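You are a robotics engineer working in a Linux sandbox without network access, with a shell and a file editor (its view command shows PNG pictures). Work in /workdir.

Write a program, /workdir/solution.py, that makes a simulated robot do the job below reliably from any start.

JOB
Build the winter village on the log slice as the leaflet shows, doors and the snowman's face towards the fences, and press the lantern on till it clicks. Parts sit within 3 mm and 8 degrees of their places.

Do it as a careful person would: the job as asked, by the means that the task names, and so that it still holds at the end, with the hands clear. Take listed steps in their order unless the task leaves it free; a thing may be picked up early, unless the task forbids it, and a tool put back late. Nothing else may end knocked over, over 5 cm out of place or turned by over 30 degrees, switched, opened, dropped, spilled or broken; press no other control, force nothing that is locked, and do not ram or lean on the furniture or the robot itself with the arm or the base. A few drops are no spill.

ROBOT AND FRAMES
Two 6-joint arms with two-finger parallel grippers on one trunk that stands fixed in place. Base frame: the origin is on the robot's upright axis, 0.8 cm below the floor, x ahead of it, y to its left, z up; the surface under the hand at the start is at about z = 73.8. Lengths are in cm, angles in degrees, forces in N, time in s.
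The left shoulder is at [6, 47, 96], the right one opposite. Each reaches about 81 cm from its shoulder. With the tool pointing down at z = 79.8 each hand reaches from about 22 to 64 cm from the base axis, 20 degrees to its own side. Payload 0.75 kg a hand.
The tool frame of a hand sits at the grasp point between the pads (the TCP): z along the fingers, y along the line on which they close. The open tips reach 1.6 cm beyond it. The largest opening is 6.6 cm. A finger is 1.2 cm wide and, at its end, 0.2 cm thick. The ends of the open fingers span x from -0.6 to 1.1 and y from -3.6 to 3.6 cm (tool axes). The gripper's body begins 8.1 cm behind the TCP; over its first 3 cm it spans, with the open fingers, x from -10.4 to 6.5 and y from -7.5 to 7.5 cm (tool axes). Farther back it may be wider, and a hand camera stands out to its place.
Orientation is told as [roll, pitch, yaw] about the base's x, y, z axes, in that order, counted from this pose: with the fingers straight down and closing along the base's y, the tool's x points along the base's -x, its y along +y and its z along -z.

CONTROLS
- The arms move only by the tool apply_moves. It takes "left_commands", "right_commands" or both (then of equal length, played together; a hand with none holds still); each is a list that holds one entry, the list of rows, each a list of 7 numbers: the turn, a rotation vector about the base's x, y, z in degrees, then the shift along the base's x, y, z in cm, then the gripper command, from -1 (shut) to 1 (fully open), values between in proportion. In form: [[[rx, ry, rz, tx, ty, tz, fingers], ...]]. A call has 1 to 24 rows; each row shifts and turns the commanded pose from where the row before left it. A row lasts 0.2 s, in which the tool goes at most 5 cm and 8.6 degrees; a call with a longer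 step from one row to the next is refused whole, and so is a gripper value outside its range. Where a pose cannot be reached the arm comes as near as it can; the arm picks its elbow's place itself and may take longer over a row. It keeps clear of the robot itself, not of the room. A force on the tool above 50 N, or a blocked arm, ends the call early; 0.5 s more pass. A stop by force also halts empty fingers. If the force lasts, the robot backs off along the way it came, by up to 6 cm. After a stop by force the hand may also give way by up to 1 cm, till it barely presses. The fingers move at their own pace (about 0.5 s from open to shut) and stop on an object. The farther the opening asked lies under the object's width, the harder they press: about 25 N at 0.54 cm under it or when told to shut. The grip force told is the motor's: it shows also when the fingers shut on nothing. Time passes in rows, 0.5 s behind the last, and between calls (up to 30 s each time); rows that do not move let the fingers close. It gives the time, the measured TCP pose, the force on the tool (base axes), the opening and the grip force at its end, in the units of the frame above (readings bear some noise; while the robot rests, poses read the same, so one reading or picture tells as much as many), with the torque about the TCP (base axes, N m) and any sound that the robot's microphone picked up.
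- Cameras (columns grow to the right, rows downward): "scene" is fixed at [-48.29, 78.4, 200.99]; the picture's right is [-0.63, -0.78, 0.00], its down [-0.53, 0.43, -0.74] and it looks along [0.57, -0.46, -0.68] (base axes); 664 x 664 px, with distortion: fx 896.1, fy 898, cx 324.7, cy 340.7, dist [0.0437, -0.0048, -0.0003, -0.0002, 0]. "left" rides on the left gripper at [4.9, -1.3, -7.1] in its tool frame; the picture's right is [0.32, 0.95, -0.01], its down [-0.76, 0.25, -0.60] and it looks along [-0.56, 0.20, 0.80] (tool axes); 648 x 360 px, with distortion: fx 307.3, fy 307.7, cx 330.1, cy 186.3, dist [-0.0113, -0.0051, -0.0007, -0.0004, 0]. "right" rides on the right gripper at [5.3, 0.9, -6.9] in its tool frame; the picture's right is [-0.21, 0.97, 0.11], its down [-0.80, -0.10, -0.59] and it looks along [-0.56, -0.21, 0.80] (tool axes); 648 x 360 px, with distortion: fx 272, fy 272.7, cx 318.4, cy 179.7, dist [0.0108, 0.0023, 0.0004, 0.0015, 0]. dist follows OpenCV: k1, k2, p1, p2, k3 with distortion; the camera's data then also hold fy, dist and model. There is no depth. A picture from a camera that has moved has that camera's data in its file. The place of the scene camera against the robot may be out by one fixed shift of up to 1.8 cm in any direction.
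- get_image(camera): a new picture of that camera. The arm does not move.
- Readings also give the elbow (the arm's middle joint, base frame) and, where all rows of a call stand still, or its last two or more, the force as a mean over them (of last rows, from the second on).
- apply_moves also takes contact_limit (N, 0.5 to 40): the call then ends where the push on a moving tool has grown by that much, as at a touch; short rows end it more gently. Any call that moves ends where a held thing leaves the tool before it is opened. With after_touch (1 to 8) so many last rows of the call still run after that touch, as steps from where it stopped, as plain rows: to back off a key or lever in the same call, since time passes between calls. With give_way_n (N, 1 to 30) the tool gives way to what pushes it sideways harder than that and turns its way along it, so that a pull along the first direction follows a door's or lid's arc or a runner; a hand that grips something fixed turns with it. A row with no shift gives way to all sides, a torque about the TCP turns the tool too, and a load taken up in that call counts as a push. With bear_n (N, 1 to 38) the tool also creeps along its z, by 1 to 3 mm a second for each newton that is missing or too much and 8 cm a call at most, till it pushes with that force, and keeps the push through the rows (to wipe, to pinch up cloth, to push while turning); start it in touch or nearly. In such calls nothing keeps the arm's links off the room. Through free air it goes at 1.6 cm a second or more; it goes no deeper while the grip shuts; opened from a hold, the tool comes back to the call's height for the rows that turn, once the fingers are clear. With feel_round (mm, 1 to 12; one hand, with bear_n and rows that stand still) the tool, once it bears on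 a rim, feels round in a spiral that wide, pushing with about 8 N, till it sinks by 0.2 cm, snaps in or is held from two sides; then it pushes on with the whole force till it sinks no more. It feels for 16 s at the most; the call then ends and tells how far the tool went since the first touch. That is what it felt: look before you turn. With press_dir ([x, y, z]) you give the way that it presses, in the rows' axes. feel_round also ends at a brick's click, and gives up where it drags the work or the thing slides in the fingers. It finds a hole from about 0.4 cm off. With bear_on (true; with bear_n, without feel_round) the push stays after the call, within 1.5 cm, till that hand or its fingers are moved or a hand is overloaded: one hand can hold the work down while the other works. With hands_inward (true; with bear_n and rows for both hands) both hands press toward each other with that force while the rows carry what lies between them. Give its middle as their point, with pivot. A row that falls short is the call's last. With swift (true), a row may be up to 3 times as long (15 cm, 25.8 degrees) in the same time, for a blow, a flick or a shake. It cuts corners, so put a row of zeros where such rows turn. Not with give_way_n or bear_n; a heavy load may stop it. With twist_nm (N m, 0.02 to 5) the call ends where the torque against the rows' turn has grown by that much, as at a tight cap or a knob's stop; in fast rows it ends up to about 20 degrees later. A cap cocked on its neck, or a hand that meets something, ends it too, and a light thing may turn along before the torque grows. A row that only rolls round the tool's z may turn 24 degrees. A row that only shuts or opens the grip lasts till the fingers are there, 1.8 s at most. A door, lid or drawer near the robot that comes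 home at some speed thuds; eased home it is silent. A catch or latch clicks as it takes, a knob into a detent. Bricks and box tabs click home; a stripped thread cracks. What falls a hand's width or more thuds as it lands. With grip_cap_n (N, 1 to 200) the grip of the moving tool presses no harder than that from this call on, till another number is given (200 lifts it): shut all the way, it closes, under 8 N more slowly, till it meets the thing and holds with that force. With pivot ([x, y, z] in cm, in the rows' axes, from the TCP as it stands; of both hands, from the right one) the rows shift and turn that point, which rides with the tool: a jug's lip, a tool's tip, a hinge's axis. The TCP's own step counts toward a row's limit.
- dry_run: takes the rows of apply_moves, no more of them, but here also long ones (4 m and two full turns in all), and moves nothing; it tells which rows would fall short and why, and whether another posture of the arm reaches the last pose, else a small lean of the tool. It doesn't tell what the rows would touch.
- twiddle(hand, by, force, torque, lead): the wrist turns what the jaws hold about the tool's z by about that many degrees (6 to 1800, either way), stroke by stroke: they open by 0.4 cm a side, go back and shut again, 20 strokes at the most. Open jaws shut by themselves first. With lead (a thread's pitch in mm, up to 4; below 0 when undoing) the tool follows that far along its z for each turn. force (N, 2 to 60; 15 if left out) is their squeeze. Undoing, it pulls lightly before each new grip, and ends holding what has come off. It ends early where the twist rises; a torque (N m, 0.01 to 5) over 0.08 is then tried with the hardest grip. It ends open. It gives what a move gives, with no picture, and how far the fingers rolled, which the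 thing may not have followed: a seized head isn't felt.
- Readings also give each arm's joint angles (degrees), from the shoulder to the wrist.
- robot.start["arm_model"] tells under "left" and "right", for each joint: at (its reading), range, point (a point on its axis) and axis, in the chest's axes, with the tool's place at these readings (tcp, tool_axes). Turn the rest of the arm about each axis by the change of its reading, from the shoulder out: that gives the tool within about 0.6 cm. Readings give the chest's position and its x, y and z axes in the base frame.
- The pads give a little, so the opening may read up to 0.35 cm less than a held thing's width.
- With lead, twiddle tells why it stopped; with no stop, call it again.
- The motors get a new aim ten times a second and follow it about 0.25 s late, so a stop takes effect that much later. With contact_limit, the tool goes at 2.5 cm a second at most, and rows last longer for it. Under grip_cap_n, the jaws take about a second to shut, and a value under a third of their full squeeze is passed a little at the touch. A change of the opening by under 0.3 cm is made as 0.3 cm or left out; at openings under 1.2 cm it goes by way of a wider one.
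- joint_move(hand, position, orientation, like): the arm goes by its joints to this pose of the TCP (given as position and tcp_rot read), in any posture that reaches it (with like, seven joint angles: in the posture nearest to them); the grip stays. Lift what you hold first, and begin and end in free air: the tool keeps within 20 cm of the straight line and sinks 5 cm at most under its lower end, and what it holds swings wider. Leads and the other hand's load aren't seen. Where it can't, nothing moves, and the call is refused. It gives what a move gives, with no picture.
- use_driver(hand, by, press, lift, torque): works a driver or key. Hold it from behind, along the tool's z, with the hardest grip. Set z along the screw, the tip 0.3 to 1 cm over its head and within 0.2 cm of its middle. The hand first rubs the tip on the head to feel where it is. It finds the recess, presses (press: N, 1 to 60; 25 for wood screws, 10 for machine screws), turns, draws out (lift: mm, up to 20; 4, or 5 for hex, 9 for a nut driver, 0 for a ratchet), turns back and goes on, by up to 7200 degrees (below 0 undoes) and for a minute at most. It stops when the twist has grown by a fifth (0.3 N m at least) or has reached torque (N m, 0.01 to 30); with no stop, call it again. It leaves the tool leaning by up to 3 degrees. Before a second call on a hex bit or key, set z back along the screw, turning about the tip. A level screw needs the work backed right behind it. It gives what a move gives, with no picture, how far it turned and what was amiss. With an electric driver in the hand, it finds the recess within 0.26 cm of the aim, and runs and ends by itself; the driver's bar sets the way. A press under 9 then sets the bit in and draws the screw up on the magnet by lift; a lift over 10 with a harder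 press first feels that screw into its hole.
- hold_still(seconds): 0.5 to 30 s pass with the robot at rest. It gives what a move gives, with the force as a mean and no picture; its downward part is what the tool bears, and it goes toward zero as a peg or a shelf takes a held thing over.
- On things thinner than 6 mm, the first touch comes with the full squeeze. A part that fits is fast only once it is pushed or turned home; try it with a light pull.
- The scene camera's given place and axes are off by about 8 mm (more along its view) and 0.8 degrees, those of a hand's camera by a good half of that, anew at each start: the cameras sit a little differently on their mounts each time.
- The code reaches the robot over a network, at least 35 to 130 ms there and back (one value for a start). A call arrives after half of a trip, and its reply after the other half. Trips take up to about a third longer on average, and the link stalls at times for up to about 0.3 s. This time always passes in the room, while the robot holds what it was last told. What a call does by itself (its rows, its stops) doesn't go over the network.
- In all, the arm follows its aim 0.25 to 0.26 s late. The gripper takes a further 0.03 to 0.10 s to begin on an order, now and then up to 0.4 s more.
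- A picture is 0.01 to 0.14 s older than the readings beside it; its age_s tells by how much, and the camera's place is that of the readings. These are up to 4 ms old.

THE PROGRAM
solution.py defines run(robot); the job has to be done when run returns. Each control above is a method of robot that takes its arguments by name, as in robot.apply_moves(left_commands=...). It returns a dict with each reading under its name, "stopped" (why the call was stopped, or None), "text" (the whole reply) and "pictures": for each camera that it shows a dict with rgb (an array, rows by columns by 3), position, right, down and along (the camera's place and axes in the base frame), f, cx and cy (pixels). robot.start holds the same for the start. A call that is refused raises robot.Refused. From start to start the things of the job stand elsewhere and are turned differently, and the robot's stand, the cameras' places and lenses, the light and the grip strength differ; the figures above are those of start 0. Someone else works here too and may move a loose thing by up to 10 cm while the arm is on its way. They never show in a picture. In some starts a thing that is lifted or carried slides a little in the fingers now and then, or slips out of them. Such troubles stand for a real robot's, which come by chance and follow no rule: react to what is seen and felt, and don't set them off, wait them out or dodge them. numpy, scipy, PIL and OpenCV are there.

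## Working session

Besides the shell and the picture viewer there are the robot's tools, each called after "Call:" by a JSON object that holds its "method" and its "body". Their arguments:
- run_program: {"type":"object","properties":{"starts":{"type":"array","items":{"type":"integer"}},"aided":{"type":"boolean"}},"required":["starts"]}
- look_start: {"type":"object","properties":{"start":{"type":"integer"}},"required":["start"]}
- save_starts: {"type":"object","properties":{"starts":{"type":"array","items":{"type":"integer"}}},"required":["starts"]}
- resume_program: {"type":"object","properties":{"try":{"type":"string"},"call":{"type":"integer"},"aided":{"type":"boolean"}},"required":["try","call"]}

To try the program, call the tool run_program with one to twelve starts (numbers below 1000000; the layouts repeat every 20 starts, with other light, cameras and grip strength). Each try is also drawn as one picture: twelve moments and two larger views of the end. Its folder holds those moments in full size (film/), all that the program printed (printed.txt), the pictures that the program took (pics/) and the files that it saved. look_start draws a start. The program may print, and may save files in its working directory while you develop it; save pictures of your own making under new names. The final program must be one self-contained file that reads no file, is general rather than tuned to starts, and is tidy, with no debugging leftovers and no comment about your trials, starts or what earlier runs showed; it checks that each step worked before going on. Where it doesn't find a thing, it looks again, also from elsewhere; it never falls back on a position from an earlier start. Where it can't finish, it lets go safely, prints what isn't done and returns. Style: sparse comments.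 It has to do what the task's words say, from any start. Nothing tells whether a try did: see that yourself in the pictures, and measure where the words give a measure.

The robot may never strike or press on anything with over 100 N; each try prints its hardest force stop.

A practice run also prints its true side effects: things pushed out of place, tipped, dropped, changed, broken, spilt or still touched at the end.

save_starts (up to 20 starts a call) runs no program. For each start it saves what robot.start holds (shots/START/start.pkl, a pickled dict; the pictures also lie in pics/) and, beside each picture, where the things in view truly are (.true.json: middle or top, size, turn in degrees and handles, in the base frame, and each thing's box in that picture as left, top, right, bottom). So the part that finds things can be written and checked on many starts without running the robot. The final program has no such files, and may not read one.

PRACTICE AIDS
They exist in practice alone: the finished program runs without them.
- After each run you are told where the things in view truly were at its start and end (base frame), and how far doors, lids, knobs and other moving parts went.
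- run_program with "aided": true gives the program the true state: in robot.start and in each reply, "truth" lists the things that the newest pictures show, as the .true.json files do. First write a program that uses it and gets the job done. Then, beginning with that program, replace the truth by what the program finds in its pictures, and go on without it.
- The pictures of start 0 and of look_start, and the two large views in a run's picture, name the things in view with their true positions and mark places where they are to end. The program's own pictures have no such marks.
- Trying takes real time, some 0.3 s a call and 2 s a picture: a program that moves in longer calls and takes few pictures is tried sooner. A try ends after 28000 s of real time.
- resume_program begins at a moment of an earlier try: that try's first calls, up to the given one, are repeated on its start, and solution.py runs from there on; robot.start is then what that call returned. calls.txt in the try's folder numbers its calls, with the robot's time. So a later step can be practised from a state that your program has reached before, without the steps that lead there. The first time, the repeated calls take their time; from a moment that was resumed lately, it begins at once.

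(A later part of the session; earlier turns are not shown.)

```bash
cd /workdir && cat dev/src/40_arm.py dev/src/45_site.py
```

```text
# ---------------------------------------------------------------- arms

UPPER_ARM, FOREARM, HAND = np.array([6.0, 0.0, 30.0]), 30.0, 20.0
JOINT_LOW = np.array([-170, -60, 27, -165, 14, -168]) * DEG
JOINT_HIGH = np.array([170, 68.5, 165, 165, 121, 168]) * DEG
WIDEST = 6.6
# spreads of: joint offsets, their growth with load, the shoulder's pose, the camera's mount
ERROR_SPREAD = np.r_[np.array([1, 1, 1.5, 3, 3, 3, .01, .5, .5, .3, .3, .01, .15, .15, .01]) * DEG,
                     [.3] * 3, [.15 * DEG] * 3, [.03] * 3]


def joint_loads(q):
    """Gravity's torque on each joint, as a share of its largest."""
    fore = q[..., 1] + q[..., 2]
    s, c = np.sin(fore), np.cos(fore)
    s3, c3, s4, c4 = np.sin(q[..., 3]), np.cos(q[..., 3]), np.sin(q[..., 4]), np.cos(q[..., 4])
    elbow = 0.8 * s + 0.2 * (s * c4 + c * c3 * s4)
    return np.stack([0 * s, 0.57 * np.sin(q[..., 1] + 0.2) + 0.43 * elbow, elbow,
                     -s * s3 * s4, s * c3 * c4 + c * s4, 0 * s], -1)


def forward(q):
    """Tool pose from the shoulder."""
    return (turn(2, q[..., 0]) @ turn(1, q[..., 1]) @ shift(UPPER_ARM) @ turn(1, q[..., 2])
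            @ shift(FOREARM * UP) @ turn(2, q[..., 3]) @ turn(1, q[..., 4]) @ turn(2, q[..., 5])
            @ shift(HAND * UP))


def backward(T, straightest=0):
    """Joint angles for a tool pose from the shoulder, or the nearest with the elbow at its straightest."""
    wrist = T[..., :3, 3] - HAND * T[..., :3, 2]
    upper, crook = length(UPPER_ARM), np.arctan2(UPPER_ARM[0], UPPER_ARM[2])
    bend = np.arccos(np.clip((length(wrist) ** 2 - upper ** 2 - FOREARM ** 2) / (2 * upper * FOREARM), -1, 1))
    bend = np.maximum(bend, straightest - crook)
    lift = (np.arctan2(length(wrist[..., :2]), wrist[..., 2]) - crook
            - np.arctan2(FOREARM * np.sin(bend), upper + FOREARM * np.cos(bend)))
    waist = np.arctan2(wrist[..., 1], wrist[..., 0])
    M = inverse(turn(2, waist) @ turn(1, lift + bend + crook)) @ T
    return np.stack([waist, lift, bend + crook, np.arctan2(M[..., 1, 2], M[..., 0, 2]),
                     np.arccos(np.clip(M[..., 2, 2], -1, 1)), np.arctan2(M[..., 2, 1], -M[..., 2, 0])], -1)


def tool_pose(position, yaw, lean):
    """The tool pointing down, its fingers swung by lean towards the direction yaw."""
    return shift(position) @ turn(2, yaw) @ turn(1, np.pi - lean)


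class Arm:
    """One arm: its calibration, and moves that allow for the friction in its joints."""

    def __init__(self, robot, name):
        start = robot.start
        self.robot, self.name = robot, name
        self.shoulder = np.add(start['chest position'], start['arm_model'][name]['point'][1])
        self.errors = np.zeros(len(ERROR_SPREAD))
        self.strain = np.zeros(6)
        self.load = self.hold = self.first_hold = self.last_view = None
        self.tables, self.clicked, self.hold_known = {}, False, False
        self.read(start)
        self.opening = self.width
        self.given_mount = inverse(shift(self.shoulder) @ forward(self.q)) @ camera_pose(start['pictures'][name])
        self.fitted_mount = self.given_mount

    def read(self, reply):
        T = shift(reply[self.name + '_position'] - self.shoulder)
        T[:3, :3] = Rotation.from_euler('xyz', reply[self.name + '_tcp_rot'], degrees=True).as_matrix()
        self.q = backward(T @ turn(1, np.pi))
        self.width = reply[self.name + '_gripper_width']
        self.force = np.array(reply.get(self.name + '_mean force', reply[self.name + '_wrist_force']))
        self.clicked |= any(sound in str(reply.get('heard')) for sound in ('click', 'snap'))
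        self.reply = reply

    def tool_at(self, q, errors=None):
        e = self.errors if errors is None else errors
        return shift(self.shoulder) @ motion(e[12:18]) @ forward(q + e[:6] + e[6:12] * joint_loads(q))

    def mount(self, errors=None):
        return self.fitted_mount @ motion((self.errors if errors is None else errors)[18:])

    @property
    def tool(self):
        return self.tool_at(self.q)

    def joints_for(self, T):
        e = self.errors
        q = backward(inverse(shift(self.shoulder) @ motion(e[12:18])) @ T, JOINT_LOW[2] - 2 * DEG) - e[:6]
        return q - e[6:12] * joint_loads(q)

    def reaches(self, T):
        q = self.joints_for(T)
        return np.all((q > JOINT_LOW) & (q < JOINT_HIGH), -1)

    def tightness(self, T):
        """Cost of joints near their limits."""
        q = self.joints_for(T)
        return 2 * np.sum(np.maximum(1 - np.minimum(q - JOINT_LOW, JOINT_HIGH - q) / (20 * DEG), 0) ** 2, -1)

    def bearing(self, point):
        return np.arctan2(point[1] - self.shoulder[1], point[0] - self.shoulder[0])

    @staticmethod
    def play(q):
        """How far each joint's command must lead before the joint moves."""
        return (np.array([.14, .55, .2, .1, .12, .1]) + [0, .82, .2, 0, 0, 0] * abs(joint_loads(q))) * DEG

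    @staticmethod
    def sag(q):
        return np.array([0, 2, .45, .35, .3, 0]) * joint_loads(q) * DEG

    def send(self, steps):
        fingers = float(np.clip(2 * self.opening / WIDEST - 1, -1, 1))
        rows = [[*map(float, step[:3] / DEG), *map(float, step[3:]), fingers] for step in steps]
        self.read(self.robot.apply_moves(**{self.name + '_commands': [rows]}))
        return self.reply

    def follow(self, path, trust=1.0):
        """Goes through the joint angles of path. False if the arm was stopped.

        trust is the share of the miss at the end that the next move makes up for: none in contact.
        """
        before = reached = self.q
        strain = self.strain
        aims = [before + strain - self.sag(before)]
        for q in path:
            moving = abs(q - reached) > 0.02 * DEG + 0.1 * self.play(q) * ((q - reached) * strain < 0)
            strain = np.where(moving, np.sign(q - reached) * self.play(q), strain)
            reached = np.where(moving, q, reached)
            aims.append(reached + strain - self.sag(reached))
        poses, steps = forward(np.array(aims)), []
        for step in change(poses[:-1], poses[1:]):
            count = int(max(length(step[3:]) / 4.9, length(step[:3]) / (8.4 * DEG))) + 1
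            steps += [step / count] * count
        steps.append(np.zeros(6))
        for begin in range(0, len(steps), 24):
            if self.send(steps[begin:begin + 24])['stopped']:
                break
        self.strain = strain + reached - self.q
        if self.reply['stopped']:
            self.strain = self.sag(self.q)
        else:
            play = self.play(self.q)
            pulled = (self.q - before) * np.sign(strain) > 0.12 * DEG
            self.strain += trust * (np.where(pulled, np.sign(strain) * play, np.clip(self.strain, -play, play)) - self.strain)
        return not self.reply['stopped']

    def go(self, *goals, pace=1.2, trust=0.5):
        """Goes straight through nearby poses."""
        legs = [self.line(a, b, pace) for a, b in zip((self.tool, *goals), goals)]
        return self.follow(np.concatenate(legs), trust=trust)

    def lean_on(self, more):
        """Winds the joints' commands further against what the hand bears on."""
        before = self.q
        aim = before + self.strain - self.sag(before)
        self.send([change(forward(aim), forward(aim + more)) / 2] * 2 + [np.zeros(6)] * 2)
        self.strain = self.sag(self.q) if self.reply['stopped'] else self.strain + more + before - self.q

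    def unlock(self):
        """Bends the elbow again if it has snapped through straight."""
        angles = np.array(self.reply[self.name + '_joint angles'])
        if angles[3] < 14:
            position = self.reply[self.name + '_position'] + 4 * UP - 5 * turn(2, self.q[0])[:3, 0]
            self.read(self.robot.joint_move(hand=self.name, position=position.tolist(), orientation=self.reply[self.name + '_tcp_rot'],
                                            like=(angles + [0, -25, 0, 45, 0, -20, 0]).tolist()))
            self.strain = np.zeros(6)

    def line(self, start, goal, pace=3.0):
        """Joint angles along the straight way between two poses."""
        whole, swing = change(start, goal), abs(self.joints_for(goal) - self.joints_for(start))[2]
        count = int(max(length(whole[3:]) / pace, max(swing, length(whole[:3])) / (1.6 * pace * DEG))) + 1
        return self.joints_for(nudged(start, np.arange(1, count + 1)[:, None] / count * whole))

    def sweep(self, start, goal):
        """Joint angles along a way on which the joints turn evenly and the height changes evenly."""
        a, b = self.joints_for(start), self.joints_for(goal)
        share = np.linspace(0, 1, 301)
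        path = a + share[:, None] * (b - a)
        poses = self.tool_at(path)
        poses[:, 2, 3] = np.maximum(poses[:, 2, 3], start[2, 3] + share * (goal[2, 3] - start[2, 3]))
        path = self.joints_for(poses)
        steps = change(poses[:-1], poses[1:])
        rows = np.r_[0, np.cumsum(np.maximum(length(steps[:, 3:]) / 4, length(steps[:, :3]) / (7.5 * DEG)))]
        marks = np.linspace(min(0.3, rows[-1]), rows[-1], int(rows[-1]) + 2)
        return np.stack([np.interp(marks, rows, joint) for joint in path.T], 1)

    def still_holds(self):
        if self.reply['stopped']:
            self.set_fingers(0)
        self.load.pose = self.tool @ self.hold
        return self.width > 0.2

    def set_fingers(self, opening, rows=3):
        self.opening = min(opening, WIDEST)
        self.send(np.zeros((rows, 6)))

    def look(self):
        picture = self.robot.get_image(camera=self.name)['pictures'][self.name]
        self.q = backward(shift(-self.shoulder) @ camera_pose(picture) @ inverse(self.given_mount))
        view = View(picture, self.tool @ self.mount())
        view.q, view.width, view.tool, view.arm = self.q, self.width, self.tool, self
        view.clear[view.cover([carried(self.tool, corners) for corners in fingers(self.width)]) > 0] = 0
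        self.last_view = view
        return view


# ---------------------------------------------------------------- the work place

def hand_points(width):
    """Points on the underside of a hand, in the tool's frame."""
    shares = np.r_[0, .07, .15, .25:1.01:.125][:, None, None]
    tip = (FINGER_TIP[:4] + shares * (FINGER_TIP[4:] - FINGER_TIP[:4])).reshape(-1, 2, 3)
    finger = np.concatenate([*tip, tip.mean(1), FINGER_ROOT]) + [0, width / 2, 0]
    return np.concatenate([finger, finger * [1, -1, 1],
                           grid(np.linspace(-3.3, 3.5, 4), np.linspace(-7.8, 7.8, 9), [-7.7]),
                           grid([-3.3, 3.5], np.linspace(-7.8, 7.8, 9), [-12.5]),
                           grid([3.5, 6.8], [-2.7, -.9, .9, 2.7], [-5.3, -8.5]),
                           grid(np.linspace(-12.8, -5, 5), [-2.8, -.9, .9, 2.8], [-9.5]),
                           grid([-12.8], [-2.8, 0, 2.8], [-13, -17]),
                           grid([-4, 4], [-3.3, 0, 3.3], [-15, -18, -21, -24])])


class Relief:
    """A map of the heights of things, each given by its corners."""
    CELL, CORNER = 0.2, np.array([0, -80])

    def __init__(self, hulls):
        heights = np.zeros((800, 500), np.float32)
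        for corners in sorted(hulls, key=lambda corners: corners[:, 2].max()):
            outline = cv2.convexHull(np.int32(np.rint((corners[:, :2] - self.CORNER) / self.CELL)))
            cv2.fillConvexPoly(heights, outline, float(corners[:, 2].max()))
        self.maps = {0: heights}

    def height(self, points, margin=0):
        """The greatest height within margin of each point."""
        cells = round(margin / self.CELL)
        if cells not in self.maps:
            self.maps[cells] = cv2.dilate(self.maps[0], cv2.getStructuringElement(cv2.MORPH_ELLIPSE, (2 * cells + 1,) * 2))
        return sample(self.maps[cells], (points[..., :2] - self.CORNER) / self.CELL, cv2.INTER_NEAREST)

    def gap(self, points, margin):
        return np.min(points[..., 2] - self.height(points, margin), -1)


ROUND = 24
LEANS = np.arange(-175, 181, 5) * DEG
TIP = np.array([0.43, 0, 1.6])


def grip(height, width, yaw=0, bite=0.0, span=0.0, cost=0.0):
    """A hold at a height on a part's axis; the fingertips reach bite beyond it and must clear span."""
    grasps = tool_pose(height * UP, yaw * DEG, LEANS) @ shift(bite * UP - TIP)
    return grasps, width, max(span, width), cost


class Kind:
    """How a sort of part is recognised, held and joined.

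    turns: how often its outline repeats round its axis; joint: size and depth of what fits together;
    mark: two points on the door or nose, the distance to its surroundings, the colours that set it off.
    """

    def __init__(self, turns, joint, *grips, mark=None, sure=0.24, bristly=False):
        self.turns = turn(2, np.arange(turns) * 2 * np.pi / turns)
        self.round, self.bristly = turns == ROUND, bristly
        self.joint, self.depth, self.mark, self.sure = np.array(joint[:2]), joint[2], mark, sure
        grasps, self.widths, self.spans, self.costs = map(np.array, zip(*grips))
        self.grasps = self.turns[:, None, None] @ grasps


def door(x, y):
    return [x, y, .9], [x, y, 1.7], .85, [-1, 0, 0]


NOSE = [0, -1.35, 1.45], [0, -1.7, 1.45], .55, [1, 0, -1]
KINDS = {
    'cottage': Kind(2, (4.2, 3.2, .8), grip(2.3, 3.2), grip(2.3, 4.2, 90, cost=.3), grip(3, 3.2, cost=1.5), grip(3, 4.2, 90, cost=2),
                    mark=door(.82, -1.62)),
    'blue roof': Kind(2, (3, 1.6, .7), grip(.55, 4.4, bite=.15), grip(.9, 5.6, 90)),
    'brown roof': Kind(2, (2.2, 1.2, .7), grip(.55, 4, bite=.15, cost=1.5), grip(.9, 4.8, 90)),
    'spire': Kind(ROUND, (1, 1, .7), grip(.65, 2.9, bite=.2)),
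    'tower': Kind(4, (2.8, 2.8, .8), grip(4, 2.8), grip(6.3, 2.8, cost=1), mark=door(0, -1.42)),
    'church': Kind(2, (5, 3.6, .8), grip(2.5, 3.6), grip(2.5, 5, 90, cost=.5), grip(3.5, 3.6, cost=1.5), grip(3.5, 5, 90, cost=2),
                   mark=door(0, -1.82)),
    'snowman body': Kind(ROUND, (2.6, 2.6, .8), grip(2.37, 3.4, bite=.7)),
    'snowman head': Kind(ROUND, (.8, .8, .7), grip(1.4, 2.4, bite=.6), mark=NOSE),
    'fence': Kind(2, (5.6, 1.4, .8), grip(3, .6, bite=.6, span=1.4), grip(3, 5.6, 90, bite=.3, cost=2)),
    'spruce': Kind(ROUND, (2.4, 2.4, .8), grip(3, 2.6, bite=1.2, span=3.1), grip(1.6, 2.4, span=3.1, cost=4),
                   sure=.14, bristly=True),
    'fir': Kind(ROUND, (3, 3, .8), grip(3.2, 3.55, bite=1, span=3.7), grip(3.2, 3.6, bite=.5, span=3.7, cost=3),
                sure=.14, bristly=True),
    'lamp post': Kind(ROUND, (2.1, 2.1, .8), grip(2.6, 1.2, span=1.6), grip(4, 1.2, span=1.6, cost=1), sure=.17),
    'lantern': Kind(ROUND, (.6, .6, .59), grip(.85, 1.6, bite=.25, span=1.9)),
    'hat': Kind(ROUND, (.6, .6, .59), grip(1.05, 1.6, bite=.25, span=1.8)),
}
KINDS['lamp'] = KINDS['lamp post']


class Part:
    """A part of the kit.

    faint: it was missed in a picture without having moved; dislike: extra cost of the grasps already tried.
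    """

    def __init__(self, name, pose):
        self.name, self.pose, self.faint, self.dislike = name, pose, False, 0

    @property
    def shape(self):
        return SHAPES[self.name]

    @property
    def kind(self):
        return KINDS[self.name]

    @property
    def middle(self):
        return carried(self.pose, self.shape.middle[None])[0]

    @property
    def top(self):
        return carried(self.pose, self.shape.corners)[:, 2].max()

    def hulls(self):
        return [carried(self.pose, solid.corners) for solid in self.shape.solids]

    def tiers(self):
        """The part as a stack of slabs, each as wide as all above it."""
        points = carried(self.pose, np.r_[self.shape.corners, self.shape.skin])
        levels = np.linspace(points[:, 2].min(), self.top, 9)
        return [np.minimum(points[points[:, 2] >= low], [np.inf, np.inf, high]) for low, high in zip(levels, levels[1:])]

    def overlaps(self, other):
        points = carried(inverse(other.pose) @ self.pose, self.shape.skin[:200])
        return np.mean(other.shape.distance(points) < 0.15) > 0.4


class Place:
    """Where a part belongs: on the slice or on the part in another place.

    side is the way along the slice's x on which a neighbour stands close.
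    """

    def __init__(self, name, offset, base=None, side=0):
        self.name, self.offset, self.base, self.side, self.part = name, shift(offset), base, side, None

    def pose(self, S):
        return (self.base.pose(S) if self.base else S) @ self.offset

    def seat(self, S):
        """Like pose, but right over the part below as it stands."""
        T = self.pose(S)
        if self.base:
            T[:2, 3] = (self.base.part.pose @ self.offset)[:2, 3]
        return T


def leaflet():
    """The places in the leaflet's order."""
    tower, church, cottage, *fences = ([x, y, RECESS] for x, y, _, _ in RECESSES)
    *trees, post, body = ([x, y, RECESS] for x, y, _ in BORES)
    cottage, church, tower = Place('cottage', cottage), Place('church', church, side=-1), Place('tower', tower, side=1)
    body, post = Place('snowman body', body), Place('lamp post', post)
    head = Place('snowman head', 4 * UP, body)
    return [*(Place('fence', spot) for spot in fences), cottage, church, tower,
            Place('brown roof', 3.8 * UP, cottage), Place('blue roof', 4.4 * UP, church, side=-1), Place('spire', 8.5 * UP, tower),
            body, head, Place('hat', 2.48 * UP, head), post, Place('lantern', 5.82 * UP, post),
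            *(Place(name, spot) for name, spot in zip(['fir', 'fir', 'spruce', 'spruce'], trees))]


class Site:
    """The arms and what is known of the things on the table."""

    def __init__(self, robot):
        self.robot = robot
        self.arms = [Arm(robot, name) for name in ('left', 'right')]
        self.places, self.parts, self.busy = leaflet(), [], None
        self.slice = self.mat = self.home = self.post_hole = None

    @property
    def clicked(self):
        return any(arm.clicked for arm in self.arms)

    def ground(self):
        long, wide = MAT_HALF
        return [grid([0, 100], [-80, 80], [self.slice[2, 3] + TABLE]),
                carried(self.mat, grid([-long, long], [-wide, wide], [0])),
                carried(self.slice, SLICE_POINTS * [1.045, 1.055, 1])]

    def relief(self, *without):
        """All that a hand must stay clear of; the leaflet rises behind the mat."""
        long, wide = MAT_HALF
        hulls = self.ground() + [grid([0, 18], [-80, 80], [87])] + [arm.shoulder + grid([-7, 7], [-8, 8], [2]) for arm in self.arms]
        hulls += [carried(self.mat, grid([-80, 80], [wide + behind, 90], [1.7 * behind - 2])) for behind in range(2, 18)]
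        if len(self.parts) < len(self.places):
            hulls.append(carried(self.mat, grid([-long - 6, long + 6], [-wide - 6, wide], [9.5])))
        return Relief(hulls + [tier for part in self.parts if part not in without for tier in part.tiers()])

    def focused(self, views, part):
        """The views without the things that stand before a part, and without what is under ground.

        Bristles have an outline only in a coarse picture, so each view of a tree is split in two.
        """
        floor, found = Relief(self.ground()).height(part.middle[None])[0] - 0.15, []
        for view in views:
            eye = view.pose[:3, 3]
            view = view.without([hull for other in self.parts if other is not part for hull in other.hulls()
                                 if length(hull.mean(0) - eye) < length(part.middle - eye)])
            view.floor = floor
            if part.kind.bristly:
                found.append(view.coarsened(np.clip(0.11 * view.focal[0] / length(part.middle - eye), 1, 6)))
                view = view.without([carried(part.pose, part.shape.solids[1].corners * [1.1, 1.1, 1])])
            found.append(view)
        return found

    def loose(self):
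        return [part for part in self.parts if all(part is not place.part for place in self.places)]

    def bears(self, part):
        """Whether a part is over the slice."""
        return length(carried(inverse(self.slice), part.middle[None])[0, :2] / [16.5, 12]) < 1

    def move_slice(self, S):
        for part in self.parts:
            if self.bears(part) and all(part is not arm.load for arm in self.arms):
                part.pose = S @ inverse(self.slice) @ part.pose
        self.slice = S

    def track_slice(self, views):
        """Follows small shifts of the slice. Gives the share of its edges that are met."""
        if not views:
            return 0
        views = [view.without([hull for part in self.parts for hull in part.hulls()]) for view in views]
        level = shift([*self.slice[:2, 3], self.mat[2, 3] - MAT]) @ turn(2, heading(self.slice))
        S, _, met = max((fit_slice(views, level, firmness(.1, 1, .2, .06), reaches)
                         for reaches in ([4, 3, 2, 2], [12, 8, 5, 3, 2, 2])), key=lambda found: found[2])
        note('   slice %.2f' % met, change(self.slice, S) / ([DEG] * 3 + [.1] * 3))
        if met >= SLICE_SEEN:
            self.move_slice(S)
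        return met

    def travel(self, arm, goal):
        """Goes up, across and down to goal. The other arm makes way first."""
        if self.busy not in (None, arm):
            self.park(self.busy)
        self.busy = arm
        relief, points = self.relief(arm.load), hand_points(max(arm.width, arm.opening))
        if arm.load:
            points = np.r_[points, carried(arm.hold, arm.load.shape.skin[:150])]
        for _ in range(3):
            arm.unlock()
            start = arm.tool
            for level in min(start[2, 3], goal[2, 3]) + np.arange(0, 30):
                a, b = (raised(T, max(level - T[2, 3], 0)) for T in (start, goal))
                across = arm.sweep(a, b)
                if relief.gap(carried(arm.tool_at(across), points), 2.4).min() > 1.5:
                    break
            if arm.follow(np.r_[arm.line(start, a), across, arm.line(b, goal)]) or arm.load and not arm.still_holds():
                return
            arm.go(raised(arm.tool, 4))
        raise Unfinished(f'the {arm.name} arm is held up')

    def park(self, arm):
        self.travel(arm, tool_pose(arm.shoulder + [24, 3 * np.sign(arm.shoulder[1]), 8], 0, 0))
        self.busy = None

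    def viewpoint(self, arm, target, distance, yaw, lean):
        """The free pose nearest to the wish from which the camera has target beside the fingers."""
        wish = [distance, arm.bearing(target) + yaw * DEG * np.sign(arm.shoulder[1]), lean * DEG]
        options = wish + grid(np.arange(-4, 17, 2), np.arange(-60, 61, 15) * DEG, np.arange(-30, 46, 5) * DEG)
        poses = tool_pose(np.zeros(3), options[:, 1], options[:, 2])
        ahead = carried(arm.mount(), options[:, :1] * unit(np.array([0, -0.3, 1])))
        poses[:, :3, 3] = target - carried(poses, ahead[:, None])[:, 0]
        poses = poses[np.argsort(length((options - wish) / [4, 25 * DEG, 10 * DEG]) + arm.tightness(poses))]
        poses = poses[arm.reaches(poses) & (poses[:, 0, 3] > 21)]
        poses = poses[self.relief().gap(carried(poses, hand_points(WIDEST)), 2.4) > 2]
        return poses[0] if len(poses) else None

    def look_at(self, arm, target, *wish):
        pose = self.viewpoint(arm, target, *wish)
        if pose is None:
            return None
        arm.opening = WIDEST
        self.travel(arm, pose)
        return arm.look()


# ---------------------------------------------------------------- calibration

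def find_work(site):
    """Finds the slice and the mat roughly. If no camera shows the slice well, the arms make way in turn."""
    pictures = site.robot.start['pictures']
    for arm in [None] + site.arms[::-1]:
        if arm:
            site.park(arm)
            pictures = {name: site.robot.get_image(camera=name)['pictures'][name] for name in pictures}
        views = {name: View(picture) for name, picture in pictures.items()}
        S, _, met = max((fit_slice([view], search_slice(view, 76.8), firmness(1, 10, 3, .5), [5, 3, 2, 2])
                         for view in views.values()), key=lambda found: found[2])
        site.slice = shift(S[:3, 3]) @ turn(2, heading(S))
        site.mat = find_mat([views['scene']], site.slice)
        if met >= SLICE_SEEN:
            return
    raise Unfinished('the log slice was not found')


def fit_mount(arm):
    """Finds where the camera sits on the hand from how it sees the fingers."""
    views = []
    for opening in (4, WIDEST):
        arm.set_fingers(opening)
        view = arm.look()
        view.pose, view.clear = arm.given_mount, view.frame
        views.append(view)
    fits = [fit(views, finger_edges, shift(-ahead * arm.given_mount[:3, 2]), firmness(1, 1, .8, .8),
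                [30, 20, 10, 6, 4, 2, 2], np.eye(4), PALENESS) for ahead in (-1, 0, 1, 1.8)]
    arm.fitted_mount = inverse(max(fits, key=lambda found: found[2])[0]) @ arm.given_mount


def solve_errors(site, sights):
    """The arms' errors and the slice's pose that agree best with all sightings of the slice."""
    spread = np.r_[ERROR_SPREAD, ERROR_SPREAD, 1e-4, 1e-4, .1, 3, 3, 3]

    def residuals(x):
        out = [x / spread]
        for arm, errors in zip(site.arms, x[:-6].reshape(2, -1)):
            if sights[arm]:
                q, seen, weight = map(np.array, zip(*sights[arm]))
                miss = change(nudged(site.slice, x[-6:]), arm.tool_at(q, errors) @ arm.mount(errors) @ seen)
                out.append((weight @ miss[..., None]).ravel())
        return np.concatenate(out)

    x = least_squares(residuals, np.r_[site.arms[0].errors, site.arms[1].errors, np.zeros(6)], spread, 3)
    site.arms[0].errors, site.arms[1].errors = x[:-6].reshape(2, -1)
    S = nudged(site.slice, x[-6:] * [0, 0, 1, 1, 1, 1])
    site.slice, site.mat = S, S @ inverse(site.slice) @ site.mat


def calibrate(site):
    wishes = [(30, 0, 0), (28, 45, -10), (24, 100, 0), (26, 140, -10), (24, 40, 30),
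              (24, 0, 35), (24, -45, 20), (26, -100, -5), (22, -20, -15)]
    sights = {arm: [] for arm in site.arms}
    site.park(site.arms[1])
    for arm in site.arms:
        site.travel(arm, site.viewpoint(arm, site.slice[:3, 3], *wishes[0]))
        fit_mount(arm)
        for count, wish in enumerate(2 * wishes):
            if count >= len(wishes) and len(sights[arm]) >= 5:
                break
            view = site.look_at(arm, site.slice[:3, 3], *wish)
            if view is None:
                continue
            S, information, met = find_slice(view, site.slice)
            if met > 0.55:
                weight = np.linalg.inv(np.linalg.inv(information) + np.linalg.inv(firmness(.08, .08, .04, .04)))
                sights[arm].append((view.q, inverse(view.pose) @ S, np.linalg.cholesky(weight).T))
                solve_errors(site, sights)
        note(arm.name, len(sights[arm]), arm.errors[:6] / DEG, site.slice[:3, 3], heading(site.slice) / DEG)
        if len(sights[arm]) < 4:
            raise Unfinished('the log slice was not seen well enough')
```

```bash
cd /workdir && python3 dev/lint.py 2>&1 | head -30; grep -n "#" solution.py | grep -v "# -----" ; grep -n -i "open(\|pickle\|start 0\|trial\|debug" solution.py; md5sum solution.py; cp solution.py dev/final_v1.py
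```

```text
unused local lathe angles
unused local genexpr name
unused local gable long
unused local fingers width
unused local finger_edges along
unused local edges_of view
unused local send fingers
unused local go pace
unused local sweep marks
undefined top self
unused local relief without
unused local refit ground
unused local track prior
unused local entry_costs depth
unused local free_spots relief
unused local plan attitudes
unused local costs_at pose
unused local follow_crown old
unused local follow_crown new
unused local fit_hold loose
unused local fit_hold pinch
unused local wiggle twist
unused globals {'run'}
unused methods []
unused attrs {'force'}
264:RECESS, MAT, TABLE = -0.8, -2.4, -3.6  # heights from the slice's face
518:# brightness, redness and blueness against the mat's colour (logarithms), then their spreads
679:# spreads of: joint offsets, their growth with load, the shoulder's pose, the camera's mount
1689:    # a mere change of size in the picture is no sign of a slip
1705:    # a leaning hand sees the part only from farther back
1723:    # the pads centre the part and square it up
1920:    # a slanting way in takes up the joints' play before the pull
1344:        trials = nudged(np.repeat(poses, 80, 0), random.normal(size=(count * 80, 6)) * spread).reshape(count, 80, 4, 4)
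1345:        poses = trials[np.arange(count), likeness(views, part.shape, trials @ inverse(middle)).argmax(1)]
1597:    trial, total = copy.copy(site), 0
1598:    trial.parts, trial.places = [copy.copy(part) for part in site.parts], leaflet()
1599:    trial.move_slice(S)
1600:    for place, real in zip(trial.places, site.places):
1602:            place.part = trial.parts[site.parts.index(real.part)]
1604:            place.part, move = next_move(trial, place)
acb63d19b4435772b121c76ccbdc1729  solution.py
```

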